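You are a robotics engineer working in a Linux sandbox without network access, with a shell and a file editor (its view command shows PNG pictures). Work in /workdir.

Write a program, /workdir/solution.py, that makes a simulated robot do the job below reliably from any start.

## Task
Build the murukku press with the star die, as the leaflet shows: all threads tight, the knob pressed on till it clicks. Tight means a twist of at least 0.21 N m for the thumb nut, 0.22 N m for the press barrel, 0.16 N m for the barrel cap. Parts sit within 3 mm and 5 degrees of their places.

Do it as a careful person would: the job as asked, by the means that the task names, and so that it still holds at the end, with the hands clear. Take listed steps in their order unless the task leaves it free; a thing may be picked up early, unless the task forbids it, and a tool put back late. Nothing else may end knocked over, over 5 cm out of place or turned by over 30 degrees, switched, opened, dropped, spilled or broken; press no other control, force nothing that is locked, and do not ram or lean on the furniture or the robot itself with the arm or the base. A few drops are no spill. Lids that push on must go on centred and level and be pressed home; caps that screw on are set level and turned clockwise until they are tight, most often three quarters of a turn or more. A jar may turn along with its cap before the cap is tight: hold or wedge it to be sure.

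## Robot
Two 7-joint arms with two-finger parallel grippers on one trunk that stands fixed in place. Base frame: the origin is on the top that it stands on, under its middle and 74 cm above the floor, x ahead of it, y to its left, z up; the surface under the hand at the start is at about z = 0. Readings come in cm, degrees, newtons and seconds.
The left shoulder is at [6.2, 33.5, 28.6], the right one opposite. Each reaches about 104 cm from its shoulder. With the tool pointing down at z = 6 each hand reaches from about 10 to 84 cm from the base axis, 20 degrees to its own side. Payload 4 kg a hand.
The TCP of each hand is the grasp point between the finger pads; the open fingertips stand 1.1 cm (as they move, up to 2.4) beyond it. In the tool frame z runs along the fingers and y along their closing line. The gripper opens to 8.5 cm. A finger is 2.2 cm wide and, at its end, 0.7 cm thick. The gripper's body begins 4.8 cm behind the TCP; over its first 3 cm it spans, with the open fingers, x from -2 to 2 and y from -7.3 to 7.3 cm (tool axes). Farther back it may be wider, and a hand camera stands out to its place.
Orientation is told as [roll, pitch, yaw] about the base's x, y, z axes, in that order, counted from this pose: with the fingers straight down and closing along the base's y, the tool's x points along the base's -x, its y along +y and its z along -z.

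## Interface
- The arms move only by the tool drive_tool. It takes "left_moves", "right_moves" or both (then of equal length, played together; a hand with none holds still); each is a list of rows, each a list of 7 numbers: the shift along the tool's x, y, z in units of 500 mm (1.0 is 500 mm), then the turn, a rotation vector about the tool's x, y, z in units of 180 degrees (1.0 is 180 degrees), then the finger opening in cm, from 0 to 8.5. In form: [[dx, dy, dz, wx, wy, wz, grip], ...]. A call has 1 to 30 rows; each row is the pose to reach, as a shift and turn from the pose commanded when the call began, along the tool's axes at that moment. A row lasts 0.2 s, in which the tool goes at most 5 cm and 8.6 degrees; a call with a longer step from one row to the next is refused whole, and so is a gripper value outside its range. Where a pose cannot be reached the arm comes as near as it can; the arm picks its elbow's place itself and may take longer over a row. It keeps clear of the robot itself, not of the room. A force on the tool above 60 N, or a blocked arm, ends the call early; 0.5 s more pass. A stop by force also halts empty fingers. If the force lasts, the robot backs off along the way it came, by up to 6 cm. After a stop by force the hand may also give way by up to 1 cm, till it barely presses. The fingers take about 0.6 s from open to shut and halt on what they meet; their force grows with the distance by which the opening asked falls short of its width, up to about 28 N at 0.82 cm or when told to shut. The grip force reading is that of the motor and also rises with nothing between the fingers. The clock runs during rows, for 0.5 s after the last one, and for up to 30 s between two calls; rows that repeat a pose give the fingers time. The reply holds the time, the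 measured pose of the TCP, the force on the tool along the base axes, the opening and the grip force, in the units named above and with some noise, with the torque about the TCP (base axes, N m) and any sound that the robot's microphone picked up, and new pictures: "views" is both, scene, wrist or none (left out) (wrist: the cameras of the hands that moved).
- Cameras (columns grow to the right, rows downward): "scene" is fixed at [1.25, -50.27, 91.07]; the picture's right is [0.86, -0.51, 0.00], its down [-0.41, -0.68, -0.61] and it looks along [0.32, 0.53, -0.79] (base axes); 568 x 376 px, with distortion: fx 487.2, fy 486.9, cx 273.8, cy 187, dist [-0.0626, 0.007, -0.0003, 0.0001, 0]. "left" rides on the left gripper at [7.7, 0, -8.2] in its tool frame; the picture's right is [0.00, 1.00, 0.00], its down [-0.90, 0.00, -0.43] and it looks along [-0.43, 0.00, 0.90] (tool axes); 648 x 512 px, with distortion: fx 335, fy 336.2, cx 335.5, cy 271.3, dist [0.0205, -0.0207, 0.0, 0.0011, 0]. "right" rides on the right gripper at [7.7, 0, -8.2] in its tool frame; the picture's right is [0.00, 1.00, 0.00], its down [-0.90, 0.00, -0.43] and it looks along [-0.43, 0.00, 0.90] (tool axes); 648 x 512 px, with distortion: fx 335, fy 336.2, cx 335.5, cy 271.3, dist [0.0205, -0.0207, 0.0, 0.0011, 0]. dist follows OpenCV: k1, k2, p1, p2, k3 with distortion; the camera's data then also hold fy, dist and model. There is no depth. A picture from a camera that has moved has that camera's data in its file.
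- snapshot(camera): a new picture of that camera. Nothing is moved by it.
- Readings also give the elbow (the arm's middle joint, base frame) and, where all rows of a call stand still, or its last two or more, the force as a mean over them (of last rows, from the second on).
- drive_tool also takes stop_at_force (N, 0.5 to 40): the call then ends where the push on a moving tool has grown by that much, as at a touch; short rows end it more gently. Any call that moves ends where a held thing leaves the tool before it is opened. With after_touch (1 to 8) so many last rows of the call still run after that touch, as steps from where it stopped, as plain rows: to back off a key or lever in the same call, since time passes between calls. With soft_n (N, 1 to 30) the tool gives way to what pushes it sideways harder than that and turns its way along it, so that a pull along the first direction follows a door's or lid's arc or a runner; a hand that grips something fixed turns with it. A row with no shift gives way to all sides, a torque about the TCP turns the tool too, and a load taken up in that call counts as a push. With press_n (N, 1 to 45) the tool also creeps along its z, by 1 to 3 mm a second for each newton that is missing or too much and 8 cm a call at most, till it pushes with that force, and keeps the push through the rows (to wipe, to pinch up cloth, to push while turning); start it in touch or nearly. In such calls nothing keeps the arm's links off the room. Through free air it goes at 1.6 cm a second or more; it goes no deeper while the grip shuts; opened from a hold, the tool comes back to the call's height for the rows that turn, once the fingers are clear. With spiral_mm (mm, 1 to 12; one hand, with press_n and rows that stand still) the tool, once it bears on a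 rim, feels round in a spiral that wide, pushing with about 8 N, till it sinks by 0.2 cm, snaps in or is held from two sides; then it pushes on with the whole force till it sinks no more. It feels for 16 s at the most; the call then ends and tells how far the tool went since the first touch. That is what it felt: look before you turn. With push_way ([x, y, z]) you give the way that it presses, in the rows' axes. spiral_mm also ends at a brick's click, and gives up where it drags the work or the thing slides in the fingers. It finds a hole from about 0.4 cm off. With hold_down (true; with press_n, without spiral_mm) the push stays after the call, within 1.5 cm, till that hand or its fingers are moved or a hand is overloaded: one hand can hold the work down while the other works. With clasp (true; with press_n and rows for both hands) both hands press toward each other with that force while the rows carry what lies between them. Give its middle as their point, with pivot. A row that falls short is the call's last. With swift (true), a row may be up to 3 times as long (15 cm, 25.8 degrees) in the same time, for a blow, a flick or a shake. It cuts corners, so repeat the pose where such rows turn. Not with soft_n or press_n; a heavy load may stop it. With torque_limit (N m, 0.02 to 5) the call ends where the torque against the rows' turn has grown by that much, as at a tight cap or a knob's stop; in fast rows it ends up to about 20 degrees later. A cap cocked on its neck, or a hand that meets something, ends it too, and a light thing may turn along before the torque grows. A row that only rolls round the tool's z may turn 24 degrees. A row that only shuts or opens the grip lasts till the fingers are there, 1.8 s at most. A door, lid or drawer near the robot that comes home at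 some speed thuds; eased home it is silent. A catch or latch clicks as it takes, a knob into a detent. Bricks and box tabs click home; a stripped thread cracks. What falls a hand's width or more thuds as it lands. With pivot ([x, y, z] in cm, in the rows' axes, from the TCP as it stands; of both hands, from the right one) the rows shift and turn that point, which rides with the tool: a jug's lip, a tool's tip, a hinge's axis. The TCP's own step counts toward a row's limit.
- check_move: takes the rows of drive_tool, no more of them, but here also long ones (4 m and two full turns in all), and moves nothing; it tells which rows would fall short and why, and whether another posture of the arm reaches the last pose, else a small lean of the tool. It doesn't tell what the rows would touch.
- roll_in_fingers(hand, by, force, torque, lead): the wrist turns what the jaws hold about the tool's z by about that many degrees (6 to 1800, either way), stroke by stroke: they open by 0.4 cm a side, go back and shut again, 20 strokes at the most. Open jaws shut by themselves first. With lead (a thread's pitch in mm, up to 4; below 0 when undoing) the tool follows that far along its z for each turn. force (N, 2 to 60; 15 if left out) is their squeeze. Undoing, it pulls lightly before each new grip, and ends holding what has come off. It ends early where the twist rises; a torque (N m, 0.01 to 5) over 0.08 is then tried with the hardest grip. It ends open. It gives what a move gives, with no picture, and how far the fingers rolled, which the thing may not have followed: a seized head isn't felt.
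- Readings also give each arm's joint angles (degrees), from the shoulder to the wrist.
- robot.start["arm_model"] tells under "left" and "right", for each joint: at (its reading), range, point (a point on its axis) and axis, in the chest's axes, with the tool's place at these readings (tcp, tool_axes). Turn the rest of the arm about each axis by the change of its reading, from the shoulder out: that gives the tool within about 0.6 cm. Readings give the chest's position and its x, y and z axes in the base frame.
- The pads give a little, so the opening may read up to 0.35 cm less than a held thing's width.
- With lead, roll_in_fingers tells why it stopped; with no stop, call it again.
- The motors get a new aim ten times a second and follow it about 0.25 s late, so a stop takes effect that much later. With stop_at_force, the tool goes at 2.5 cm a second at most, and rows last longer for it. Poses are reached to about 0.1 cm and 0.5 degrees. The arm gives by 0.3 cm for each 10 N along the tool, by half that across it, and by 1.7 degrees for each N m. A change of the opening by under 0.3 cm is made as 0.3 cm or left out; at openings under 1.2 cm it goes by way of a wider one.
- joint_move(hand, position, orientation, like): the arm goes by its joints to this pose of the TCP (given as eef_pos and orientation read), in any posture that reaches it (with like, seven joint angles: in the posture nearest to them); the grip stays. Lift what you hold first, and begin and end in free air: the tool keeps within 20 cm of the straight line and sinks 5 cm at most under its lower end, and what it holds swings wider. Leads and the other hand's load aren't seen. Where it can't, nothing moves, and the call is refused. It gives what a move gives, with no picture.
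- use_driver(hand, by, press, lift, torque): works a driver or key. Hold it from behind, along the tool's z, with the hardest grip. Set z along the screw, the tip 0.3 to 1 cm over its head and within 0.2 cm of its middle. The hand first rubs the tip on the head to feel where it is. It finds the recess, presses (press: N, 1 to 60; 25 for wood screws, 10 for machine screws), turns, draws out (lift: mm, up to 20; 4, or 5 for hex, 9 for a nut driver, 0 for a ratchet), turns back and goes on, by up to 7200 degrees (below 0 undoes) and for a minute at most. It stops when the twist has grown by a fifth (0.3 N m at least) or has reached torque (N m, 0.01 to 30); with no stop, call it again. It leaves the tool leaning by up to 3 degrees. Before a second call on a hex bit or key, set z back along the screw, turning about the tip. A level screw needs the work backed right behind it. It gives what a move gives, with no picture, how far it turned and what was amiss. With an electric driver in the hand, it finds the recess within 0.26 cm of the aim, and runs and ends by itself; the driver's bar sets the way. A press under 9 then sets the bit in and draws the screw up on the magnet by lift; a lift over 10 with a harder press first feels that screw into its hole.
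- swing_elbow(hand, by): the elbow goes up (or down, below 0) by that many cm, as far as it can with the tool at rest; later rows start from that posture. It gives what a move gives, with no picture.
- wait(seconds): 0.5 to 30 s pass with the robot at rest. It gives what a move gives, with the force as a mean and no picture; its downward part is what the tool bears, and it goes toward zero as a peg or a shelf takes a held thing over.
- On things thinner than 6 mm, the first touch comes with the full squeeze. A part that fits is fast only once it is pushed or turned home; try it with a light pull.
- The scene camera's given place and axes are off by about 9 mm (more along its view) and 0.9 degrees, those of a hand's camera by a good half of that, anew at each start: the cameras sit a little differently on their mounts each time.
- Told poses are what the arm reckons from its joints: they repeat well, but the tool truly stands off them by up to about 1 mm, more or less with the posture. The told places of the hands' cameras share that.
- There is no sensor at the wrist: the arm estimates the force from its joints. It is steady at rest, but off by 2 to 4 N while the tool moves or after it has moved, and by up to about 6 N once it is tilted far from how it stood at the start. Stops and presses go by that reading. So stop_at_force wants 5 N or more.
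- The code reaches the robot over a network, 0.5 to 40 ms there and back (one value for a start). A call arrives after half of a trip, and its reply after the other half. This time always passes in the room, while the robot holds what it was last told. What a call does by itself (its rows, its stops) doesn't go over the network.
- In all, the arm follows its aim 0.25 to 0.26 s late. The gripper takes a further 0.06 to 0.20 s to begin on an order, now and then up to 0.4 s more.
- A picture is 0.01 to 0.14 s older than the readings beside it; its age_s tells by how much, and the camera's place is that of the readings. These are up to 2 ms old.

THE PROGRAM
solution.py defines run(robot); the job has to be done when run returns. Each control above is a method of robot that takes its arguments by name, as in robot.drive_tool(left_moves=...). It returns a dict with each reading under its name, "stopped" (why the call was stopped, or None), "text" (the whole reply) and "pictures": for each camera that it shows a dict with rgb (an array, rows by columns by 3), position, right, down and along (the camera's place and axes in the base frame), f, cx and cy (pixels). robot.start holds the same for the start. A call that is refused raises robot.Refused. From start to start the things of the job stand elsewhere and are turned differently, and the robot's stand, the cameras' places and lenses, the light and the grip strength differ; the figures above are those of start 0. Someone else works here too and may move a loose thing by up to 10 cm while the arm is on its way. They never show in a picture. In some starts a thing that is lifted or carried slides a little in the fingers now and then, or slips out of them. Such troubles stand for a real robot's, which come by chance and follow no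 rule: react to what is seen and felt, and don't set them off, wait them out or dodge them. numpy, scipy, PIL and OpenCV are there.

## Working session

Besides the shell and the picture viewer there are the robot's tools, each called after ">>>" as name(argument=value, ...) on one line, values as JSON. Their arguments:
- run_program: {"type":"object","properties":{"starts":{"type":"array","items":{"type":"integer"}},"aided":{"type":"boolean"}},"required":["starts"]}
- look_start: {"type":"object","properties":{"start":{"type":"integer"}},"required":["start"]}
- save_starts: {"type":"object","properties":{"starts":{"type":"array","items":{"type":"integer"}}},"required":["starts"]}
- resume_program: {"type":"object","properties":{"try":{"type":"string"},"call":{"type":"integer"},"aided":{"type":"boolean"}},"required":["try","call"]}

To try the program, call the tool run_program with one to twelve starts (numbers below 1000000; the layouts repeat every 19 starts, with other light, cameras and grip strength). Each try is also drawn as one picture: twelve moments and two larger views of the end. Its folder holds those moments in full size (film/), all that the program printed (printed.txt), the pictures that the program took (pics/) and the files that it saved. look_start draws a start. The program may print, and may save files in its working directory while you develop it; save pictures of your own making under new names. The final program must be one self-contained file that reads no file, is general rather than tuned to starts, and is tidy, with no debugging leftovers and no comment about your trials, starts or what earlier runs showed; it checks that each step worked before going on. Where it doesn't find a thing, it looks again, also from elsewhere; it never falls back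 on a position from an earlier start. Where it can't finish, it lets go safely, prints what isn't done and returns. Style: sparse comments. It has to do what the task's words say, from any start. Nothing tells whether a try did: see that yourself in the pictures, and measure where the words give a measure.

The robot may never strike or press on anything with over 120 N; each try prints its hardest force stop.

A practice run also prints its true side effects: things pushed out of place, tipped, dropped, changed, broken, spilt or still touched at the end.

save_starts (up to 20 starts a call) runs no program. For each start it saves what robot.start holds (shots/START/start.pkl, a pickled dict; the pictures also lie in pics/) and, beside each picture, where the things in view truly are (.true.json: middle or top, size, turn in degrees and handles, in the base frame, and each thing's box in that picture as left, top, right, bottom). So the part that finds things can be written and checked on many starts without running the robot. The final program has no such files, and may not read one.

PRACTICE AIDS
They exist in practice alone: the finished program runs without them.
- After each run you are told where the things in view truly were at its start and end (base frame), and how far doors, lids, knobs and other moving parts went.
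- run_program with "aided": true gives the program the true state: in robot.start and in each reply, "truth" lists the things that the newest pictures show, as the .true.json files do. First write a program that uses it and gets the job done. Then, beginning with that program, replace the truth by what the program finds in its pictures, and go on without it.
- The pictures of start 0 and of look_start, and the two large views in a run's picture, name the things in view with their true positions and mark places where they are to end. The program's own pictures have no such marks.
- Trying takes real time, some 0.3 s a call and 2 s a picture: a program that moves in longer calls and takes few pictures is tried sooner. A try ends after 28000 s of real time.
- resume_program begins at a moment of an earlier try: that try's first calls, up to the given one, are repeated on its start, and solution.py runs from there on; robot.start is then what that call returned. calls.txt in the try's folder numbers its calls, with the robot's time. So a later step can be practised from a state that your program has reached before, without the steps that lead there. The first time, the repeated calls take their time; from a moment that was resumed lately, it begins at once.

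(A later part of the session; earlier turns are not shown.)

```bash
cd /workdir; cat src/d_arm.py src/e_room.py
```

```text
# ---------------------------------------------------------------- arms

STEADY_ELBOW = np.array([1, 1, 0, 1, 1, 1, 1])


def fingertips(gap):
    """How far the fingertips stand beyond the TCP."""
    return np.interp(gap, [0, 1, 3, 4.8, 5.7, 7, 8.5], [2.38, 2.42, 2.35, 2.1, 1.92, 1.58, 1.08])


def hand_balls(gap):
    """Balls (x, y, z, radius) in the tool frame that fill the hand."""
    tip, pad = fingertips(gap), gap / 2
    quarter = [(1, 0.1, 0.1, 0.1), (1, 0.65, 0.1, 0.1), (0.4, 0.38, 0.4, 0.38), (0.45, 0.72, 1.3, 0.72),
               (0.4, 0.8, 2.4, 0.8), (0.3, 0.95, 3.6, 0.95), (0.4, 1.7, 5.2, 1.5)]
    half = [(side * x, pad + y, tip - z, r) for x, y, z, r in quarter for side in (-1, 1)]
    half += [(0, min(pad + 3, 5.2), -5.5, 2), (0, 5, -8, 2.3), (0, 1.8, -7.2, 2.3), (5.5, 2.5, -16, 3.1)]
    body = [(0, 0, -9.5, 3.9), (0, 0, -13, 4), (0, 0, -18, 4.2), (0, 0, -24, 4.4),
            (8.2, 0, -9.4, 2.3), (5, 0, -11, 2.2), (-4.2, 0, -9.5, 2.3)]
    return np.vstack([half, np.array(half) * [1, -1, 1, 1], body])


def gap_between(balls, others):
    """For each set of balls, the least gap to the others."""
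    spans = np.linalg.norm(balls[..., None, :3] - others[:, :3], axis=-1)
    return (spans - balls[..., 3:] - others[:, 3]).min((-1, -2))


def carried(balls, p, R):
    """Balls of the tool frame, as they stand at many poses of the tool."""
    centres = balls[:, :3] @ R.transpose(0, 2, 1) + p[:, None]
    return np.concatenate([centres, np.broadcast_to(balls[:, 3:], centres.shape[:2] + (1,))], 2)


class Chain:
    """The kinematics of one arm, for many postures at a time."""
    WRIST = 31.0

    def __init__(self, model, chest):
        self.axes, self.points = unit(model['axis']), np.array(model['point']) + chest
        self.tool = Pose(np.array(model['tcp']) + chest, np.array(model['tool_axes']).T)
        self.low, self.high = np.array(model['range'], float).T
        p, R, points, axes = self.forward(-np.array([model['at']], float))
        self.tool, self.points, self.axes = Pose(p[0], R[0]), points[0], axes[0]
        self.shoulder = np.append(self.points[0, :2], self.points[1, 2])

    def forward(self, q):
        R, shift, points, axes = np.tile(np.eye(3), (len(q), 1, 1)), 0, [], []
        for point, axis, degrees in zip(self.points, self.axes, q.T):
            points.append(R @ point + shift)
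            axes.append(R @ axis)
            R = R @ spin(axis, degrees)
            shift = points[-1] - R @ point
        return R @ self.tool.p + shift, R @ self.tool.R, np.stack(points, 1), np.stack(axes, 1)

    def pose(self, q):
        p, R, _, _ = self.forward(q[None])
        return Pose(p[0], R[0])

    def converge(self, q, goal, steps, free=np.ones(7)):
        for _ in range(steps):
            p, R, points, axes = self.forward(q)
            miss = np.hstack([(goal.p - p) / 30, np.radians(turn_vector(goal.R @ R.transpose(0, 2, 1)))])
            error = np.linalg.norm(miss, axis=1)
            if error.max() < 1e-3:
                break
            J = np.concatenate([np.cross(axes, p[:, None] - points) / 30, axes], 2) * free[:, None]
            step = (J @ np.linalg.solve(J.transpose(0, 2, 1) @ J + 1e-3 * np.eye(6), miss[..., None]))[..., 0]
            q = q + np.degrees(step / np.maximum(1, np.abs(step).max(1, keepdims=True) / 0.7))
        return q, error < 3e-3

    def slack(self, q):
        """How far the joints are from their limits."""
        return np.minimum(q - self.low, self.high - q).min(-1)

    def solve(self, goal):
        """Postures that reach the goal, those with the elbow straight up first."""
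        wrist = goal.p - goal.axis * self.WRIST - self.shoulder
        if not 24.5 < np.linalg.norm(wrist) < 72.5:
            return []
        seeds = [[bearing(wrist) * self.axes[0, 2], 20, swivel, 100, 0, 60, roll]
                 for swivel in (0, -30, 30, -60, 60) for roll in (-90, 90)]
        q, reached = self.converge(np.array(seeds), goal, 14, STEADY_ELBOW)
        q = wrap(q)
        q = q[reached & (self.slack(q) > 4)]
        return [a for k, a in enumerate(q) if not k or np.abs(a - q[k - 1]).max() > 5]

    def shifted(self, q, shift):
        """A list with the posture in which the tool is shifted by that much, or an empty one."""
        q, reached = self.converge(q[None], self.pose(q) + shift, 12, STEADY_ELBOW)
        return [q[0]] if reached[0] and self.slack(q[0]) > 3 else []

    def follow(self, q, shift, roll=0.0):
        """The postures on a straight way of the tool, or None where it leaves the reach."""
        start, way = self.pose(q), [q[None]]
        count = int(max(np.linalg.norm(shift) / 2.5, abs(roll) / 15)) + 1
        for share in np.arange(1, count + 1) / count:
            q, reached = self.converge(way[-1], start @ Pose(R=spin(Z, roll * share)) + shift * share, 5)
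            if not reached[0] or self.slack(q[0]) < 3:
                return None
            way.append(q)
        return np.vstack(way)

    def links(self, q):
        """Balls that fill the upper arm and the forearm."""
        points = self.forward(q)[2]
        balls = [np.c_[points[:, a] + (points[:, b] - points[:, a]) * share, np.full(len(q), radius)]
                 for a, b, radius in ((1, 3, 5.6), (3, 5, 5.0)) for share in np.linspace(0.2, 1, 5)]
        return np.stack(balls, 1)


class Arm:
    """One arm: its controls, its readings and what it holds."""

    def __init__(self, robot, side, readings):
        self.robot, self.side, self.readings = robot, side, readings
        self.outward = 1 if side == 'left' else -1
        self.chain = Chain(robot.start['arm_model'][side], np.array(robot.start['chest position']))
        self.column = Thing(COLUMN, Pose(self.chain.shoulder * [1, 1, 0]))
        self.aim, self.grip = self.pose, 8.5
        self.eye = np.zeros(6)
        self.load = self.hold = self.pinch = self.stance = self.parking = None
        self.parked = self.clicked = False

    def read(self, name):
        return np.array(self.readings[f'{self.side}_{name}'], float)

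    @property
    def pose(self):
        return Pose(self.read('eef_pos'),
                    Rotation.from_euler('xyz', self.read('orientation'), degrees=True).as_matrix() @ DOWN)

    @property
    def joints(self):
        return self.read('joint angles')

    @property
    def gap(self):
        return float(self.read('finger_gap'))

    def balls(self, q, gap=None):
        p, R, _, _ = self.chain.forward(q)
        return np.hstack([carried(hand_balls(self.gap if gap is None else gap), p, R), self.chain.links(q)])

    def call(self, control, **arguments):
        try:
            reply = getattr(self.robot, control)(**arguments)
        except self.robot.Refused as refusal:
            raise Refusal(refusal) from refusal
        self.readings.update(reply)
        self.clicked |= any(sound in str(reply.get('heard')) for sound in ('click', 'snap'))
        return reply

    def drive(self, goal=None, grip=None, step=4.0, dwell=0, **options):
        """Moves the tool in a straight line; returns the reply."""
        goal = goal or self.aim
        self.grip = float(np.clip(self.grip if grip is None else grip, 0, 8.5))
        move = self.aim.inverse() @ goal
        twist = turn_vector(move.R)
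        count = int(min(max(np.linalg.norm(move.p) / step, np.linalg.norm(twist) / 7) + 1, 30 - dwell))
        shares = np.minimum(np.arange(1, count + dwell + 1) / count, 1)
        rows = [[*(move.p * share / 50).tolist(), *(twist * share / 180).tolist(), self.grip] for share in shares]
        reply = self.call('drive_tool', **{f'{self.side}_moves': rows}, **options)
        now = self.pose
        if 'spiral_mm' in options or np.linalg.norm(now.p - goal.p) > 0.5 and 'stop_at_force' not in options:
            self.aim = now
        elif 'press_n' in options:
            self.aim = goal + goal.axis * (goal.axis @ (now.p - goal.p))
        elif reply['stopped']:
            way = unit(goal.p - self.aim.p)
            self.aim = goal + way * (way @ (now.p - goal.p))
        else:
            self.aim = goal
        return reply

    def swing(self, q, goal=None):
        """Goes by the joints to the posture q, in which the tool stands at the goal."""
        goal = goal or self.chain.pose(q)
        angles = Rotation.from_matrix(goal.R @ DOWN).as_euler('xyz', degrees=True)
        reply = self.call('joint_move', hand=self.side, position=goal.p.tolist(),
                          orientation=angles.tolist(), like=q.tolist())
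        self.aim, self.parked = self.pose if reply['stopped'] else goal, False
        if reply['stopped']:
            raise Trouble(reply['stopped'])

    def glide(self, q, goal=None, splits=4):
        """The same in pieces so short that the tool keeps to the straight way of the joints."""
        middle = (self.joints + q) / 2
        first, between, last = self.chain.forward(np.array([self.joints, middle, q]))[0]
        if not splits:
            return self.swing(q, goal)
        if np.linalg.norm(between - (first + last) / 2) < 4:
            with contextlib.suppress(Refusal):
                return self.swing(q, goal)
        self.glide(middle, None, splits - 1)
        self.glide(q, goal, splits - 1)


# ---------------------------------------------------------------- ways through the room

def upright(p, camera):
    """The tool pointing down at p, with its camera toward that bearing."""
    return Pose(p, spin(Z, camera + 180) @ DOWN)


class Clutter(Thing):
    """Large patches that are neither bare table nor a known thing."""
    HEIGHT = 8.5

    def __init__(self, chart, patches):
        super().__init__(None, Pose())
        self.chart, self.gaps = chart, chart.gaps(patches)

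    def distance(self, points, radii=0.0):
        return np.hypot(self.chart.read(self.gaps, points), np.maximum(points[..., 2] - self.HEIGHT, 0)) - radii


class Room:
    """What the arms have to keep clear of."""

    def __init__(self, arms):
        self.arms, self.things, self.floor, self.tight = arms, list(MAST), 0.0, False
        self.chance = np.random.default_rng(0)

    def other(self, arm):
        return self.arms[arm is self.arms[0]]

    def clearance(self, balls, skip=()):
        """For each set of balls, the least gap to the things that stand in the room."""
        gaps = [thing.distance(balls[..., :3], balls[..., 3]).min(-1)
                for thing in self.things if thing.pose and thing not in skip]
        return np.min(gaps, 0)

    def arm_clearance(self, arm, q, gap=None, skip=(), beside=None):
        """The same for an arm in many postures, also to the other arm as it stands or in the posture beside."""
        other = self.other(arm)
        balls = arm.balls(q, gap)
        links = balls[..., 3] > 4.1
        balls[..., 3] += links
        stout = balls[:, balls[0, :, 3] > 1.4]
        theirs = other.balls((other.joints if beside is None else beside)[None])[0]
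        hand = balls[:, :-10]
        robot = np.min([gap_between(stout, theirs[theirs[:, 3] > 0.9]) - 1.5,
                        other.column.distance(balls[..., :3], balls[..., 3]).min(-1) - 0.7,
                        arm.column.distance(hand[..., :3], hand[..., 3]).min(-1) - 0.7], 0)
        return np.min([self.clearance(balls, skip), robot + 1.2 * self.tight,
                       (stout[..., 2] - stout[..., 3]).min(-1)], 0)

    def hand_clearance(self, tool, gaps, skip):
        balls = np.vstack([carried(hand_balls(gap), tool.p[None], tool.R[None]) for gap in gaps])
        return self.clearance(balls, skip).min() if (balls[..., 2] - balls[..., 3]).min() > 0.08 else -1

    def approach(self, arm, contact, shifts, gaps, skip=(), start=None, rolling=False, beside=None):
        """The best posture from which the tool can go straight to contact and leave it by each of the shifts.

        Returns (cost in seconds, posture at the end of the first shift), or None.
        """
        if self.hand_clearance(contact, gaps, skip) < 0.2:
            return None
        options, beside = [], self.other(arm).parking if beside is None else beside
        for q in arm.chain.solve(contact):
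            ways = [arm.chain.follow(q, shift) for shift in shifts]
            if rolling:
                ways += [arm.chain.follow(q, 0 * Z, roll) for roll in (-90, 180)]
            if any(way is None for way in ways[:len(shifts)]):
                continue
            postures = np.vstack([way for way in ways if way is not None])
            room = self.arm_clearance(arm, postures, gaps[0], skip, beside).min()
            if room > 0.2:
                doubt = (12 * max(0, 1.5 - room) + max(0, 20 - arm.chain.slack(postures).min()) / 3
                         + 8 * sum(way is None for way in ways))
                time = np.abs(ways[0][-1] - (arm.joints if start is None else start)).max() / 20
                options.append((doubt + time + abs(q[2]) / 5, ways[0][-1]))
                if doubt < 4:
                    break
        return best(options)

    def leeway(self, arm, a, b):
        """The least gap that arm and load keep on the way of the joints from a to b."""
        count = int((np.abs(b - a) / [2, 2, 3, 3, 5, 4, 8]).max()) + 2
        q = np.linspace(a, b, count)
        p, R, _, _ = arm.chain.forward(q)
        gaps = np.minimum(self.arm_clearance(arm, q), p[:, 2] - 2.4 - self.floor)
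        if arm.load:
            cloud = arm.hold(arm.load.shape.cloud)
            balls = carried(np.c_[cloud, np.full(len(cloud), 0.3)], p, R)
            for rest in (self.clearance(balls), balls[..., 2].min(-1),
                         *(each.column.distance(balls[..., :3], 0.3).min(-1) for each in self.arms)):
                gaps = np.minimum(gaps, rest)
        return gaps.min()

    def low_ways(self, arm, goal):
        """Ways on which the load stays low, so that it cannot fall far, and is high only next to the higher end."""
        chain = arm.chain

        def underside(q):
            return arm.load.at(chain.pose(q) @ arm.hold).heights.min()

        low, high = sorted((arm.joints, goal), key=underside)
        way, drop = (chain.pose(low).p - chain.pose(high).p) * [1, 1, 0], underside(high) - underside(low)
        for lift, distance, degrees in itertools.product((0, 3), (10, 14, 19), (0, -40, 40, -80, 80)):
            aside = spin(Z, degrees) @ unit(way) * distance
            if drop > lift + 2.5 and apart(way, aside) < np.linalg.norm(way):
                vias = (chain.shifted(low, Z * lift) if lift else []) + chain.shifted(high, aside + Z * (lift - drop))
                for vias in (vias, vias + chain.shifted(high, aside)):
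                    yield vias if high is goal else vias[::-1]

    def route(self, arm, goal):
        """Postures that lead to the goal posture, as low and direct as the room allows; None if none do."""
        start, chain, known = arm.joints, arm.chain, {}
        top = max(chain.pose(start).p[2], chain.pose(goal).p[2])

        def raised(q, height, aside=0 * X):
            rise = height - chain.pose(q).p[2]
            return chain.shifted(q, Z * rise + aside) if rise > 1 else []

        def candidates(tries):
            if arm.load:
                yield from self.low_ways(arm, goal)
            yield []
            for extra in (0, 5, 11, 19, 30):
                up, down = raised(start, top + extra), raised(goal, top + extra)
                yield from (up, down, up + down)
            for _ in range(tries):
                levels, aside = top + self.chance.choice([0, 5, 11, 19], 3), self.chance.normal(0, [4, 4, 0], (3, 3))
                middle = (start + goal) / 2 + self.chance.normal(0, [20, 8, 20, 8, 15, 8, 30])
                between = raised(middle, levels[1] + 5, aside[1] * 2) if self.chance.random() < 0.5 else []
                yield raised(start, levels[0], aside[0]) + between + raised(goal, levels[2], aside[2])

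        def leeway(a, b):
            key = a.tobytes(), b.tobytes()
            if key not in known:
                known[key] = self.leeway(arm, a, b)
            return known[key]

        ends = min(leeway(start, start), max(leeway(goal, goal), 0.3))
        for margin, tries in ((1.5, 20), (0.7, 60), (0.3, 100)):
            for vias in candidates(tries):
                if all(leeway(a, b) > min(margin, ends - 0.2) for a, b in zip([start] + vias, vias + [goal])):
                    return vias + [goal]
        return None
```

```bash
cd /workdir; sed -n 1,420p src/f_job.py
```

```text
# ---------------------------------------------------------------- the job

STANDOFF, HOVER, ALOFT, LIKELY = 8.0, 2.5, POST_TOP - 1, 0.55
LOOSE, IN_HAND, ON_SEAT = (2, 2, 1, 15, 15, 10), (0.3, 0.03, 0.3, 0.5, 5, 2), (0.08, 0.08, 0.2, 1.5, 1.5, 0.5)


class Scout:
    """Gets the arms about and finds out where things are."""

    def __init__(self, robot):
        self.robot, self.readings = robot, dict(robot.start)
        self.arms = [Arm(robot, side, self.readings) for side in HANDS]
        self.room = Room(self.arms)
        self.stand, self.rest = Thing(STAND, None, 'wood'), Thing(DIE_REST)
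        self.leaflet = Thing(LEAFLET, None, 'pale')
        self.steps = leaflet_steps(self.stand)
        self.parts = [step.part for step in self.steps]
        self.yoke, self.die = self.parts[0], self.parts[3]
        self.press = [self.stand]
        self.room.things += [self.stand, self.rest, self.leaflet, *self.parts]
        self.chart, self.elbow_room, self.inland = Chart((38, 0), (58, 82), 0.5), None, None
        self.setbacks = 0

    def travel(self, arm, q, goal=None):
        other = self.room.other(arm)
        if other.parking is not None and not other.parked and not other.load and q is not arm.parking:
            self.park(other)
        route = self.room.route(arm, q)
        if route is None:
            raise NoWay('there is no free way')
        for stop in route:
            arm.glide(stop, goal if stop is q else None)

    def visit(self, arm, goal):
        for q in arm.chain.solve(goal):
            if self.room.arm_clearance(arm, q[None], beside=self.room.other(arm).parking)[0] > 2:
                with contextlib.suppress(Trouble):
                    self.travel(arm, q, goal)
                    return True
        return False

    def park(self, arm):
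        self.travel(arm, arm.parking)
        arm.parked = True

    def choose_parking(self, arm):
        for degrees in (60, 40, 20, 0, -20):
            out = degrees * arm.outward
            for q in arm.chain.solve(upright(arm.column.pose(spin(Z, out) @ [31, 0, 48]), out))[:1]:
                if self.room.clearance(arm.balls(q[None], 8.5))[0] > 3.5:
                    return q
        return arm.joints

    def price(self, arm, option, *rest, extra=0.0):
        """Adds the cost of changing hands, and after setbacks some chance, so that other ways get tried."""
        return option and (option[0] + extra + 10 * arm.parked + self.room.chance.uniform(0, 4 * self.setbacks),
                           arm, option[1], *rest)

    def look(self, arm):
        arm.call('wait', seconds=0.5)
        return self.view(self.robot.snapshot(camera=arm.side)['pictures'][arm.side], arm)

    def view(self, picture, arm):
        other = self.room.other(arm)
        columns = [[*each.column.pose.p[:2], z, 5] for each in self.arms for z in range(2, 33, 4)]
        view = View(picture, arm, np.vstack([other.balls(other.joints[None])[0],
                                             arm.chain.links(arm.joints[None])[0], columns]))
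        self.screen([view])
        return view

    def screen(self, views, things=()):
        for view in views:
            view.mask([thing for thing in (*MAST, self.leaflet, *things) if thing.pose])

    def sweep(self, x, height):
        """Pictures of the whole table from high up."""
        views, self.room.floor = [], 26
        for arm in sorted(self.arms, key=lambda arm: arm.outward * arm.pose.p[1]):
            if arm.aim.p[2] < 34 and arm.parking is None:
                arm.drive(arm.aim + Z * (34 - arm.aim.p[2]))
            for y, camera in ((26, -90), (24, 0), (16, 90)):
                if self.visit(arm, upright([x, y * arm.outward, height], camera * arm.outward)):
                    views.append(self.look(arm))
            if len(views) < 4 and arm.parking is None:
                self.visit(arm, upright([38, 30 * arm.outward, 48], 0))
        return views

    def survey(self):
        views = []
        for x, height in ((38, 45), (46, 40), (30, 42)):
            views += self.sweep(x, height)
            if self.find_stand(views) and self.find_leaflet(views):
                break
        else:
            raise Trouble('the stand or the leaflet is not to be seen')
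        self.room.floor = 13
        for arm in self.arms:
            arm.parking = self.choose_parking(arm)
        for arm in sorted(self.arms, key=lambda arm: arm is not views[-1].arm):
            out = bearing(self.stand.pose.p - arm.chain.shoulder)
            for camera in sorted((-90, 0, 90), key=lambda degrees: -degrees * arm.joints[6]):
                if self.visit(arm, upright(self.stand.pose.p + Z * 21, out - camera)):
                    views.append(self.look(arm))
        self.take_stock(views)
        self.room.floor = 0

    def take_stock(self, views):
        self.stand.pose = fit(views, self.stand, 1.5, arms=self.arms)
        self.screen(views)
        self.find_parts(views)
        self.map_table(views)

    def find_stand(self, views):
        found = best((-score, pose) for score, pose in self.chart.search(views, self.stand, Pose()))
        if found:
            self.stand.pose = found[1]
            self.stand.pose = fit(views, self.stand, 3.3, arms=self.arms)
            self.screen(views)
        return found and likeness(views, self.stand) > 0.65

    def find_leaflet(self, views):
        """Also sets a wall where the table ends behind the leaflet."""
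        found = best((-score, pose) for score, pose in self.chart.leaflet(views)
                     if score > 0.45 and angle((pose.p - self.stand.pose.p)[:2], pose.R[:2, 0]) < 60)
        if not found:
            return False
        foot = Pose(found[1].p * [1, 1, 0], spin(Z, bearing(found[1].R[:, 0])))
        self.leaflet.pose = fit(views, self.leaflet.at(found[1]))
        self.screen(views)
        table = foot.local(self.chart.points[self.bare_table(views)])[:, 0]
        back = foot @ Pose(X * LEAFLET_DEPTH, spin(Y, -100))
        wall = foot @ Pose(X * max(LEAFLET_DEPTH, np.percentile(table, 99.8)))
        self.room.things += [Thing(LEAFLET, back + back.R[:, 0] * -3.4), Thing(WALL, wall)]
        return True

    def bare_table(self, views):
        values, weights = self.chart.layers(views, 'table', 0.2)
        return ((values > 0.5) & (weights > 0)).any(0)

    def map_table(self, views):
        known = np.min([thing.distance(self.chart.points + Z * 0.5)
                        for thing in (self.stand, self.rest, *self.parts) if thing.pose], 0) < 2
        usable = self.bare_table(views) | known
        unknown = ~usable & (self.chart.layers(views, 'table', 0.2)[1] > 0).any(0)
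        self.room.things.append(Clutter(self.chart, self.chart.gaps(self.chart.gaps(~unknown) > 5) <= 5))
        self.elbow_room = self.chart.gaps(self.chart.gaps(usable) > 1)
        outline = cv2.convexHull(np.argwhere(self.elbow_room > 3)[:, ::-1].astype(np.int32))
        self.inland = self.chart.gaps(cv2.fillConvexPoly(np.ones(usable.shape, np.uint8), outline, 0) > 0)

    @property
    def press_top(self):
        return max(thing.heights.max() for thing in self.press)

    def others(self, part):
        return [thing for thing in (self.stand, self.rest, *self.parts) if thing.pose and thing is not part]

    def vacant(self, part, pose):
        """Whether the part could be there without sinking into the table or into another thing."""
        core = pose(part.shape.cloud - part.shape.normals * 0.14) + Z * 0.15
        return core[:, 2].min() > 0 and all(other.shape.holds(other.pose.local(core)).mean() < 0.1
                                            for other in self.others(part))

    def supported(self, part, pose):
        cloud = pose(part.shape.cloud)
        gaps = [thing.distance(cloud).min() for thing in (*self.press, self.rest) if thing.pose]
        return min(cloud[:, 2].min(), *gaps) < 0.5

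    def find_parts(self, views):
        chart, found = Chart(self.stand.pose.p, (48, 48)), []
        for part in {part.shape: part for part in self.parts}.values():
            found += [(*option, part.shape) for option in chart.search(views, part, part.rests[0], 4, self.press)]
        for score, pose, shape in sorted(found, key=lambda option: -option[0]):
            part = next((part for part in self.parts if part.shape is shape and not part.pose), None)
            if part and score > LIKELY and self.vacant(part, pose):
                part.pose = pose
        self.find_rest(views, chart)

    def find_rest(self, views, chart):
        found = best((-score, pose) for score, pose in chart.search(views, self.rest, Pose(), 3, self.press)
                     if score > 0.5 and self.stand.distance(pose.p[None])[0] > 2)
        if found:
            flipped = self.die.pose and found[1].local(self.die.pose.p)[0] > 0
            self.rest.pose = found[1] @ Pose(R=spin(Z, 180 * bool(flipped)))

    def likeliest(self, part, found, bar=LIKELY):
        """Of these (likeness, pose), the best pose that the part can have."""
        found = best((-score, pose) for score, pose in found if score > bar and self.vacant(part, pose))
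        return found and found[1]

    def still_there(self, view, part, within):
        """Sets the part's pose right by the picture and tells whether it is about where it was."""
        before, others = part.pose, self.others(part)
        pose = fit([view], part, 0.45, others=others)
        score = likeness([view], part.at(pose), others)
        level = before + part.middle * [-1, -1, 0]
        rivals = Chart(part.middle, (14, 14), 0.2).search([view], part, level, 3, others)
        if not part.two_way:
            upended = Chart(part.middle, (9, 9), 0.2).search([view], part, part.flipped(level), 1, others)
            rivals += [rival for rival in upended if rival[0] > score + 0.12]
        pose = self.likeliest(part, [rival for rival in rivals if rival[0] > score + 0.05]) or score > 0.4 and pose
        part.lose(part.middle)
        if not pose:
            return False
        part.pose = part.nearest(pose, before)
        return apart(part.pose.p, before.p) < within and np.linalg.norm(turn_vector(part.pose.R @ before.R.T)) < 8

    def peer(self, target, distance, views):
        """Takes a picture of that place from another side than those of the views."""
        for leans in ([0 * X], compass(6) * 22):
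            options = []
            for lean, camera, arm in itertools.product(leans, range(0, 360, 45), self.arms):
                tool = Pose(target, turn(lean)) @ upright(Z * distance, camera)
                if all(apart(tool(CAMERA_MOUNT), view.camera.p) > 10 for view in views):
                    options.append(self.price(arm, self.room.approach(arm, tool, [Z * 2], [8.5])))
            if best(options):
                _, arm, q = best(options)
                self.travel(arm, q)
                return [self.look(arm)]
        return []

    def rule_out(self, views, loose):
        """Follows up loose things that were nudged, and hides the brass ones, which look alike, from the search."""
        self.screen(views)
        for thing in loose:
            nudged = thing.at(fit(views, thing, min(2, 0.4 * thing.shape.reach)))
            moved = apart(nudged.middle, thing.middle) > 0.6
            if moved and likeness(views, nudged) > max(LIKELY, likeness(views, thing) + 0.15):
                thing.pose = nudged.pose
        self.screen(views, [thing for thing in loose if thing.colour == 'brass'])

    def seek(self, views, step, near, span, bar=LIKELY):
        """Searches the pictures for the part as it may have fallen: on the table, on the press or on its seat."""
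        part, others = step.part, self.others(step.part)
        self.rule_out(views, [thing for thing in others if thing not in self.press])
        chart, over_press = Chart(near, (span, span)), Chart(self.stand.pose.p, (13, 13))
        resting = [option for rest in part.rests for option in chart.search(views, part, rest, 3, others)]
        on_foot, perched = ([option for rest in part.rests
                             for option in over_press.search(views, part, rest + Z * level, count, others)]
                            for level, count in ((FOOT_TOP, 4), (POST_TOP + 1.5, 2)))
        seats = [step.seat(height) for height in {step.home, step.stop, step.entry}]
        cocked = [step.seat(step.entry - 0.7) @ Pose(R=turn(way * degrees))
                  for degrees, count in ((14, 10), (25, 10)) for way in compass(count)]

        def refit(poses, within, slack, doubt=0.0):
            poses = [fit(views, part.at(pose), within, slack, others) for pose in poses]
            return [(likeness(views, part.at(pose), others) - doubt, pose) for pose in poses]

        askew, hints = [], [pose for score, pose in resting + on_foot + perched if score > 0.2] + seats + cocked
        for count in (8, 4, 2, 0):
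            drawn = sorted(refit(hints, 0.7, LOOSE, 0.04), key=lambda option: -option[0])
            askew, hints = askew + drawn, [pose for score, pose in drawn[:count] if score > 0.35]
        borne = [(score, pose) for score, pose in on_foot + askew if self.supported(part, pose)]
        part.pose = self.likeliest(part, resting + borne + refit(seats, 0.3, ON_SEAT), bar)
        return bool(part.pose)

    def hunt(self, step):
        """Looks for a part that is not where it was, first near by and then over the whole table."""
        near = self.stand.pose.p if step.part.near is None else step.part.near
        perched = step.part.at(step.seat(step.entry))
        height = max(27, perched.heights.max() + 4) + 2 * self.setbacks
        self.room.floor, views = 13, []
        self.room.things.append(perched)
        try:
            for _ in range(3):
                views += self.peer(near * [1, 1, 0], height, views)
            if not (views and self.seek(views, step, near, 25)):
                views += self.sweep(38, 45)
                if not self.seek(views, step, self.stand.pose.p, 55, 0.42):
                    raise Trouble('it is not to be seen')
        finally:
            self.room.floor = 0
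            self.room.things.remove(perched)


class Planner(Scout):
    """Chooses hands, grasps and places. Options are tuples that begin with a cost in seconds."""
    able = ()

    def grasps(self, part, pose, lean):
        """Grasps from above that leave room for the hand, each with the fingers' gaps before and after."""
        tilt = 90 * round(pose.tilt / 90)
        for slant, azimuth in itertools.product({tilt - lean, tilt + lean}, part.azimuths):
            grasps = [part.grasp(azimuth, slant, share) for share in (1, 0.6, 0.2)]
            tool = pose @ grasps[0]
            if abs(tool.R[2, 1]) < 0.55 and tool.axis[2] < -0.4:
                if lean and self.room.tight:
                    grasps.append(part.by_corners(pose, grasps[0]))
                for grasp, spare in itertools.product(grasps, (2, 1)):
                    gaps = min(8.5, part.width + spare), part.width
                    if self.room.hand_clearance(pose @ grasp, gaps, [part]) > 0.27 * spare:
                        yield grasp, gaps
                        break

    def covered(self, part, pose):
        cloud = pose(part.shape.cloud)
        return (self.yoke in self.press and cloud[:, 2].max() < POST_TOP + 0.3
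                and self.yoke.distance(cloud * [1, 1, 0] + Z * POST_TOP).min() < 2)

    def way_out(self, part, pose, tool):
        """The shift that frees the part: up and off the press, or toward the hand if it lies under the yoke."""
        if self.covered(part, pose):
            return tool.axis * [-11, -11, 0] + Z * 2
        lowest = part.at(pose).heights.min()
        return Z * (max(4, self.press_top + 2 - lowest) if lowest > ALOFT else 4)

    def picks(self, part, pose, arms, lean):
        """Ways to take the part, as (cost, arm, posture, pose of the part, grasp, gaps)."""
        poses = [pose] + [part.flipped(pose)] * part.two_way
        for pose in (pose for pose in poses if pose.tilt < 135 or not part.two_way):
            for (grasp, gaps), arm in itertools.product(self.grasps(part, pose, lean), arms):
                tool = pose @ grasp
                shifts = [-tool.axis * STANDOFF, self.way_out(part, pose, tool)]
                option = self.room.approach(arm, tool, shifts, gaps, [part])
                if option:
                    yield self.price(arm, option, pose, grasp, gaps, extra=30 * abs(tool.R[2, 1]))

    def at_seat(self, arm, step, grasp):
        """The best posture over the seat, with the part held that way."""
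        turns = range(0, 360, 30) if step.part.shape.round else (0, 180)
        rise = Z * (step.entry + HOVER - step.stop)
        return best(self.room.approach(arm, step.seat(step.stop) @ Pose(R=spin(Z, degrees)) @ grasp,
                                       [rise, rise + Z * 3], [step.part.width + 2], [step.part, *self.press],
                                       rolling=step.lead > 0) for degrees in turns)

    def free_spots(self, part, arms):
        """Clear places on the table within easy reach of one of the arms, the best first."""
        points = self.chart.points[::6, ::6].reshape(-1, 3)
        radius = apart(part.shape.cloud, 0 * X).max()
        balls = np.stack([np.c_[points + Z * z, np.full(len(points), radius + 4)] for z in (1, 8)], 1)
        room = np.minimum(self.room.clearance(balls, [part]) + 4, self.chart.read(self.elbow_room, points) - radius)
        handy = np.any([np.abs(apart(points, arm.chain.shoulder) - 47) < 15 for arm in arms], 0)
        handy &= room > min(2, 5.5 - radius)
        for thing in (MAST[0], *(arm.column for arm in self.arms)):
            handy &= apart(points, thing.pose.p) > 20
        cost = (apart(points, part.middle if part.pose else part.near) + 0.5 * apart(points, self.stand.pose.p)
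                + 6 * np.maximum(0, 6 - room))
        spots = []
        for point in points[handy][np.argsort(cost[handy])]:
            if all(apart(point, spot) > 7 for spot in spots):
                spots.append(point)
        return spots

    def fits_in(self, part, pose):
        cloud = pose(part.shape.cloud)
        return min(self.room.clearance(np.c_[cloud, np.zeros(len(cloud))], [part]),
                   self.chart.read(self.elbow_room, cloud).min()) > 1.5

    def at_spot(self, arm, part, grasp, stance, takers, start=None):
        """Where to set the part down so that one of the takers can get at it, as (cost, posture, pose)."""
        spots = self.free_spots(part, takers)
        for group in (spots[:3], spots[3:9], spots[9:18]):
            options = []
            for (rank, spot), degrees in itertools.product(enumerate(group), range(0, 360, 40)):
                pose = Pose(spot, spin(Z, degrees)) @ stance
                tool = pose @ grasp + Z * 0.3
                option = self.fits_in(part, pose) and self.room.approach(
                    arm, tool, [Z * 3, -tool.axis * STANDOFF], [part.width + 1.5, part.width], [part], start)
                if option:
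                    options.append((option[0] + rank, option[1], pose))
            for option in sorted(options, key=lambda option: option[0])[:30]:
                if any(self.picks(part, option[2], takers, 0)):
                    return option
        return None

    def meetings(self, giver, part, hold):
        """Ways for the other hand to take the part by its top, as (cost, giver's posture, taker's posture, grasp)."""
        taker, gaps = self.room.other(giver), (part.width + 1.2, part.width)
        hand = np.vstack([hand_balls(gap) for gap in gaps])

        def closeness(grasp):
            tool = hold @ grasp
            return -gap_between(carried(hand, tool.p[None], tool.R[None]), hand)[0]

        grasps = [grasp for grasp in sorted(map(part.grasp, part.azimuths), key=closeness)[:2] if closeness(grasp) < 0]
        lean = angle(hold.axis, -Z) / 2
        places = np.array(list(itertools.product(range(18, 55, 9), range(-30, 31, 10), (8, 12, 17, 24, 33))))
        costs = (apart(places, giver.pose.p) / 10 + 2 * places[:, 2]
                 + np.maximum(0, 20 - apart(places, self.stand.pose.p))
                 + np.maximum(0, 28 - self.chart.read(self.inland, places)))
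        options = []
        for cost, place in sorted(zip(costs, places), key=lambda option: option[0]):
            for heading, roll in itertools.product((-130, -90, -50), range(0, 360, 90)):
                R = spin(Z, heading * giver.outward) @ spin(Y, -lean) @ DOWN @ spin(Z, roll)
                tool = Pose(place - R @ hold(part.shape.middle), R)
                if (tool @ hold).axis[2] < -0.2:
                    continue
                given = self.room.approach(giver, tool, [0 * Z, -tool.axis * STANDOFF], gaps, [part])
                for grasp in grasps if given else ():
                    theirs = tool @ hold @ grasp
                    back = giver.chain.follow(given[1], -tool.axis * STANDOFF)[-1]
                    taken = self.room.approach(taker, theirs, [-theirs.axis * STANDOFF], gaps, [part], beside=back)
                    if taken:
                        options.append((cost + given[0] + taken[0], given[1], taken[1], grasp))
            if len(options) > 8:
                yield from sorted(options, key=lambda option: option[0])[:2]
                options = []
        yield from sorted(options, key=lambda option: option[0])

    def best_pick(self, step, leans):
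        part, found = step.part, None
        seats = {arm: self.at_seat(arm, step, part.grasp()) for arm in self.arms}
        self.able = [arm for arm in self.arms if seats[arm]]
        for lean in leans:
            relays, options = 0, [found]
            for cost, arm, *way in sorted(self.picks(part, part.pose, self.arms, lean), key=lambda option: option[0]):
                q, pose, grasp, _ = way
                if pose.tilt > 45:
                    then = seats[self.room.other(arm)] or (40,)
                elif lean == 0 and seats[arm]:
                    then = seats[arm]
                else:
                    relays += 1
                    then = relays <= 3 and self.at_spot(arm, part, grasp, part.resting(pose.R), self.able, q)
                    cost += 30
                options.append(then and (cost + then[0] + lean / 4, arm, *way))
            found = best(options)
            if found and found[0] < 45:
                break
```

```bash
cd /workdir; sed -n 420,822p src/f_job.py
```

```text
                break
        return found

    def plan(self, step):
        """How to take the part, as (cost, arm, posture, pose of the part, grasp, gaps)."""
        covered = self.covered(step.part, step.part.pose)
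        for tight, leans in ((False, (0, 20, 40)), (True, (0, 7, 13, 20, 30, 40, 48, 56, 64))):
            self.room.tight = tight
            found = self.best_pick(step, leans)
            if found and not (covered and self.setbacks > 4):
                return found
        step.part.lose(step.part.middle)
        raise Covered('it lies under the yoke') if covered else Trouble('no hand can get at it')


class Job(Planner):
    """Handles the parts."""

    def fetch(self, step):
        """Returns the arm that now holds the part by its top."""
        part = step.part
        for _ in range(6):
            if not part.pose:
                self.hunt(step)
            _, arm, q, part.pose, grasp, gaps = self.plan(step)
            self.travel(arm, q)
            if self.still_there(self.look(arm), part, 0.8) and self.pick(arm, part, grasp, gaps[0]):
                if arm.stance.tilt > 45:
                    arm = self.hand_over(arm)
                if arm in self.able and angle(arm.hold.axis, -Z) < 12:
                    return arm
                self.put_down(arm, self.able)
        raise Trouble('it could not be taken')

    def pick(self, arm, part, grasp, opening):
        tool = part.pose @ grasp
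        arm.drive(tool + tool.axis * (2 - STANDOFF), opening)
        if arm.drive(tool, step=0.5, stop_at_force=10)['stopped']:
            part.lose(part.middle)
        if not part.pose or not self.still_there(self.look(arm), part, 0.35):
            self.withdraw(arm, opening, STANDOFF)
            return False
        pose = part.pose
        self.close_on(arm, part, pose)
        part.lose(part.middle)
        self.lift(arm, pose)
        return True

    def lift(self, arm, pose):
        """A part that hangs askew on the press would jam, so its low end is raised first."""
        lowest = arm.load.at(pose).heights.min()
        if 4 < pose.tilt < 40 and lowest > ALOFT:
            pose = Pose(pose.p + Z * (pose.p[2] - lowest), align(pose.axis, Z) @ pose.R)
            arm.drive(pose @ arm.hold.inverse(), step=0.3)
        arm.stance = arm.load.resting(pose.R)
        arm.drive(arm.aim + 0.9 * self.way_out(arm.load, pose, arm.aim), step=1.5)
        self.check_grip(arm)

    def close_on(self, arm, part, pose):
        arm.drive(grip=0)
        if abs(arm.gap - part.width) > 0.3:
            part.lose(pose.p)
            raise Trouble('the fingers missed it')
        hold = arm.pose.inverse() @ pose
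        arm.load, arm.hold, arm.pinch = part, hold + Y * -hold(Z * part.pinch)[1], arm.gap

    def check_grip(self, arm):
        arm.load.near = arm.pose.p
        if abs(arm.gap - arm.pinch) > 0.28:
            raise Trouble('it slipped from the fingers')

    def check_hold(self, arm, view):
        """Sees how the part now sits in the fingers; returns how sure that is."""
        part, options, pad = arm.load, [], Pose(Z * 1.5)
        self.check_grip(arm)
        slight = (0, 0, 0), (0, 0.4, 0), (0, -0.3, 0), (0.3, 0, 0), (-0.3, 0, 0), (0, 0.1, 8), (0, 0.1, -8)
        for slides in (slight, itertools.product((-0.6, 0, 0.6), (0, 0.35, 0.7), (-14, 0, 14))):
            for x, z, lean in slides:
                guess = view.tool @ pad @ Pose([x, 0, z], spin(Y, lean)) @ pad.inverse() @ arm.hold
                pose = fit([view], part.at(guess), 0.35, IN_HAND, axes=view.tool.R)
                doubt = 0.04 * bool(options) + 0.04 * (slides is not slight)
                options.append((doubt - likeness([view], part.at(pose)), pose))
            if best(options)[0] < -0.65:
                break
        doubt, pose = best(options)
        arm.hold = view.tool.inverse() @ pose
        return -doubt

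    def withdraw(self, arm, opening, distance):
        """Lets go and backs off along the fingers."""
        if abs(opening - arm.grip) > 0.2:
            arm.drive(grip=opening)
        arm.load = None
        arm.drive(arm.aim + arm.aim.axis * -distance, step=1.5)
        arm.drive(grip=8.5)

    def hand_over(self, giver):
        """The other hand takes the part by its top; returns that arm."""
        part, taker = giver.load, self.room.other(giver)
        for _, given, taken, grasp in itertools.islice(self.meetings(giver, part, giver.hold), 8):
            with contextlib.suppress(NoWay):
                self.travel(giver, given)
                self.travel(taker, taken)
                break
        else:
            raise Trouble('there is no room for both hands')
        self.check_hold(giver, self.look(giver))
        pose = giver.pose @ giver.hold
        tool = pose @ grasp
        taker.drive(tool + tool.axis * (1 - STANDOFF), part.width + 1.2)
        if taker.drive(tool, step=0.5, stop_at_force=10)['stopped']:
            raise Trouble('the hands are in each other\'s way')
        self.check_grip(giver)
        self.close_on(taker, part, pose)
        taker.stance = Pose()
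        self.withdraw(giver, part.width + 1.2, STANDOFF)
        self.check_grip(taker)
        return taker

    def put_down(self, arm, takers):
        part = arm.load
        found = self.at_spot(arm, part, arm.hold.inverse(), arm.stance, takers)
        if not found:
            raise Trouble('there is no place to put it down')
        _, q, pose = found
        self.travel(arm, q)
        self.check_hold(arm, self.look(arm))
        tool = part.nearest(pose, arm.aim @ arm.hold) @ arm.hold.inverse()
        arm.drive(tool + Z * 1.0, step=1.5)
        arm.drive(tool + Z * -0.25, step=0.12, stop_at_force=7)
        self.check_grip(arm)
        arm.drive(arm.pose + Z * 0.03)
        self.withdraw(arm, part.width + 1.5, STANDOFF)
        part.pose = pose

    def locate_base(self, view, step, held=()):
        """The pose of the step's base as this hand sees it."""
        others = [*held, *(thing for thing in self.press if thing is not step.base)]
        return fit([view], step.base, 0.25, (0.1, 0.1, 0.01, 0.01, 0.01, 0.2), others)

    def lower(self, arm, step):
        """Brings the held part onto its seat; returns the pose of the base."""
        part = step.part
        found = self.at_seat(arm, step, arm.hold.inverse())
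        if not found:
            raise Trouble('the seat is out of reach')
        self.travel(arm, found[1])

        def height():
            self.check_grip(arm)
            return (arm.pose @ arm.hold).p[2]

        for tries in range(3):
            view = self.look(arm)
            if self.check_hold(arm, view) < 0.45:
                raise Trouble('it does not sit right in the fingers')
            base = self.locate_base(view, step, [part.at(view.tool @ arm.hold)])
            tool = part.nearest(step.seat(0, base), arm.aim @ arm.hold) @ arm.hold.inverse()
            arm.drive(tool + Z * (step.entry + 0.7), step=1)
            arm.drive(tool + Z * (step.home if step.lead else step.stop - 0.35), step=0.12, stop_at_force=7)
            if step.stop + 0.3 < height() < step.entry + 0.3 and (tries or part.shape.round):
                arm.drive(dwell=3, press_n=10, spiral_mm=3)
            sunk = step.lead and height() < step.stop - 0.45
            if height() < step.stop + 0.3 and not sunk:
                return base
            self.draw_up(arm, step)
            if sunk:
                raise NoThread('it meets no thread')
        raise Trouble('it does not go on')

    def draw_up(self, arm, step):
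        """Lifts the held part straight off its seat."""
        rise = step.entry + HOVER - (arm.aim @ arm.hold).p[2]
        stopped = arm.drive(arm.aim + Z * rise, step=0.5, stop_at_force=20)['stopped']
        self.check_grip(arm)
        if stopped:
            arm.load = None
            raise Trouble('it does not come off')

    def reach_seat(self, step):
        """Brings an open hand over a part that is on its seat; returns the arm and the pose of the base."""
        found = best(self.price(arm, self.at_seat(arm, step, step.part.grasp())) for arm in self.arms)
        if not found:
            raise Trouble('the seat is out of reach')
        _, arm, q = found
        self.travel(arm, q)
        base = self.locate_base(self.look(arm), step, [step.part])
        step.part.lose(base.p)
        return arm, base

    def straddle(self, arm, step, base):
        """Centres the open fingers on a part that is on its seat."""
        arm.drive(grip=max(arm.grip, step.part.width + 0.9))
        arm.load = None
        tool = upright(step.seat(step.home + 0.3 + step.part.grasp().p[2], base).p, bearing(arm.aim.R[:, 0]))
        if arm.drive(tool, step=0.5, stop_at_force=14)['stopped']:
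            raise Trouble('the fingers cannot get round it')

    def roll(self, arm, step, base, **how):
        """Turns the part on its seat; returns why that ended and how far the fingers rolled."""
        self.straddle(arm, step, base)
        reply = arm.call('roll_in_fingers', hand=arm.side, **how)
        arm.aim, arm.grip, why = arm.pose, arm.gap, reply['stopped'] or ''
        if 'hold nothing' in why:
            raise Trouble('it fell off')
        return why, abs(reply.get('fingers rolled', 0))

    def tighten(self, arm, step, base):
        """Screws the part down until the twist is reached twice running; tells whether it went the whole way."""
        turned = stops = 0
        for _ in range(10):
            why, degrees = self.roll(arm, step, base, by=720, torque=step.torque, lead=step.lead)
            turned, stops = turned + degrees, stops + 1 if 'torque asked' in why or 'too hard' in why else 0
            if stops > 1:
                step.fastened = True
                return turned > 0.7 * step.thread
            if not stops and turned > step.thread + 1000:
                break
        raise Trouble('it does not come tight')

    def take_off(self, step):
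        """Takes a part off its seat again; returns the arm that holds it."""
        part = step.part
        arm, base = self.reach_seat(step)
        self.straddle(arm, step, base)
        step.fastened = False
        for _ in range(int(step.thread / 720) + 3 if step.lead else 0):
            self.roll(arm, step, base, by=-720, force=30, torque=3 * step.torque, lead=-step.lead)
            if arm.gap < part.width + 0.3:
                break
        self.close_on(arm, part, step.seat(step.stop, base))
        arm.stance = Pose()
        self.draw_up(arm, step)
        return arm

    def rock(self, arm, step, base):
        """Dabs round the seat's rim with shut fingers, which tips in a die that hangs there askew."""
        middle = upright(step.seat(step.entry + 0.45 + fingertips(0), base).p, bearing(arm.aim.R[:, 0]))
        for shift in compass(6) * 2.6:
            arm.drive(middle + shift + Z * HOVER, 0, step=1.5)
            arm.drive(middle + shift, step=0.1, stop_at_force=8)
            arm.drive(middle + shift + Z * HOVER)

    def push(self, arm, step, base, forces):
        """Pushes on top of the part with shut fingers, harder each time, until it clicks."""
        part = step.part
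        arm.drive(grip=max(arm.grip, part.width + 1.2))
        arm.load = None
        top = step.stop + 2 * part.shape.middle[2] + fingertips(0)
        over = upright(step.seat(top + 1, base).p, bearing(arm.aim.R[:, 0]))
        arm.drive(over, step=1.5)
        arm.drive(grip=0)
        arm.drive(over + Z * (step.home - step.stop - 1.2), step=0.15, stop_at_force=6)
        for force in forces:
            arm.drive(dwell=8, press_n=force)
            if arm.clicked or arm.pose.p[2] < top + step.home - step.stop - 1:
                break
        arm.drive(over, step=0.5)
        step.fastened = step.clicks and (arm.clicked or step.fastened)

    def confirm(self, arm, step, base, felt):
        """Lets go and, unless it was felt to go home, sees whether the part sits where it belongs."""
        part = step.part
        top = max(self.press_top, part.at(step.seat(step.stop)).heights.max())
        self.withdraw(arm, max(arm.grip, part.width + 1.2), top + 5.5 - arm.aim.p[2])
        view = self.look(arm)
        seen = part.at(fit([view], part.at(step.seat(step.home, base)), 0.25, ON_SEAT, self.press))
        pose = step.base.pose @ base.inverse() @ seen.pose
        if not (felt or likeness([view], seen, self.press) > 0.45 and step.done(pose)):
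            raise Trouble('it is not home')
        part.pose = pose

    def mount(self, step):
        part = step.part
        if not part.pose:
            self.hunt(step)
        if step.done(part.pose):
            return
        step.rocked = part is self.die and not step.rocked and step.meets(part.pose, step.entry + 3, 1.2, 60)
        seated = step.rocked or step.fastens and step.meets(part.pose, step.stop)
        if seated and not step.lead:
            arm, base = self.reach_seat(step)
        else:
            take = self.fetch if not seated else self.turn_over if step.wrong_end else self.take_off
            arm = take(step)
            step.fastened = step.wrong_end = False
            base = self.lower(arm, step)
        part.lose(arm.pose.p)
        felt = step.lead and self.tighten(arm, step, base)
        if step.rocked:
            self.rock(arm, step, base)
        if step.clicks or step.rocked:
            self.push(arm, step, base, (14, 24, 34, 45) if step.clicks else (8,))
        self.confirm(arm, step, base, felt)

    def turn_over(self, step):
        """Takes the part off its seat; returns the arm that then holds it by its other end."""
        arm = self.take_off(step)
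        arm.hold, arm.stance = step.part.flipped(arm.hold), step.part.flipped(arm.stance)
        return self.hand_over(arm)

    def set_aside(self, step):
        part = step.part
        if not part.pose:
            self.hunt(step)
        if step.meets(part.pose, step.stop + 0.3):
            self.put_down(self.take_off(step), self.arms)
        elif part.heights.min() > ALOFT:
            self.bring_out(step)
        elif not all(self.still_there(view, part, 0.8) for view in self.peer(part.middle, 16, [])):
            part.lose(step.base.pose.p)
            raise Trouble('it may still be on the press')

    def bring_out(self, step):
        self.put_down(self.fetch(step), self.arms)

    def free_hands(self):
        """Backs the empty hands off, then puts down what is still held."""
        for arm in sorted(self.arms, key=lambda arm: bool(arm.load)):
            part = arm.load
            if part:
                part.lose(arm.pose.p)
                arm.call('wait', seconds=1.5)
                if arm.gap > 0.3:
                    with contextlib.suppress(Trouble):
                        self.put_down(arm, self.arms)
            if arm.grip < 8.4:
                part = arm.load
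                if part:
                    part.lose(arm.pose.p)
                self.withdraw(arm, max(arm.gap + 1, part.width + 1 if part else 0), STANDOFF)

    def attempt(self, action, step):
        """Carries out the action, and after a setback looks where the part is and tries again."""
        for setbacks in range(9):
            self.setbacks = setbacks
            try:
                return action(step)
            except Trouble as trouble:
                print(f'{step.part.name}: {trouble}')
                self.free_hands()
                if isinstance(trouble, NoThread) and step.base.two_way or isinstance(trouble, Covered) and setbacks:
                    raise
        raise Trouble(f'the {step.part.name} could not be handled')

    def strip(self, base):
        """Takes off all that has been built onto the base. The die cannot be gripped and stays in the yoke."""
        while self.press[-1] is not base:
            if self.press.pop() is self.die:
                self.die.lose(self.die.middle)
            else:
                self.attempt(self.set_aside, self.next_step)

    def go_back(self, step, trouble):
        """Undoes as much as is needed to get on with the step."""
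        if isinstance(trouble, Covered):
            self.strip(self.stand)
            self.attempt(self.bring_out, step)
        else:
            # The barrel's ends look alike, but the cap may take on only one of them.
            self.strip(step.base)
            self.press.pop()
            self.next_step.wrong_end = True

    @property
    def next_step(self):
        return self.steps[len(self.press) - 1]

    def build(self):
        self.survey()
        reversals = 0
        while len(self.press) <= len(self.steps):
            step = self.next_step
            part = step.part
            for arm in self.arms:
                arm.clicked = False
            try:
                self.attempt(self.mount, step)
            except (Covered, NoThread) as trouble:
                reversals += 1
                if reversals > 5:
                    raise
                self.go_back(step, trouble)
                continue
            level = Pose([*part.pose.p[:2], step.home], spin(Z, bearing(part.pose.R[:, 0])))
            part.pose = level if part is self.yoke else step.seat(step.home)
            self.press.append(part)


def run(robot):
    job = Job(robot)
    try:
        job.build()
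        print('The press is built.')
    except (Trouble, ValueError) as trouble:
        missing = ', '.join(part.name for part in job.parts if part not in job.press)
        print(f'Stopped: {trouble}. Not fitted: {missing}.')
        with contextlib.suppress(Trouble):
            job.free_hands()
    for arm in job.arms:
        if arm.parking is not None and not arm.parked:
            with contextlib.suppress(Trouble):
                job.park(arm)
```

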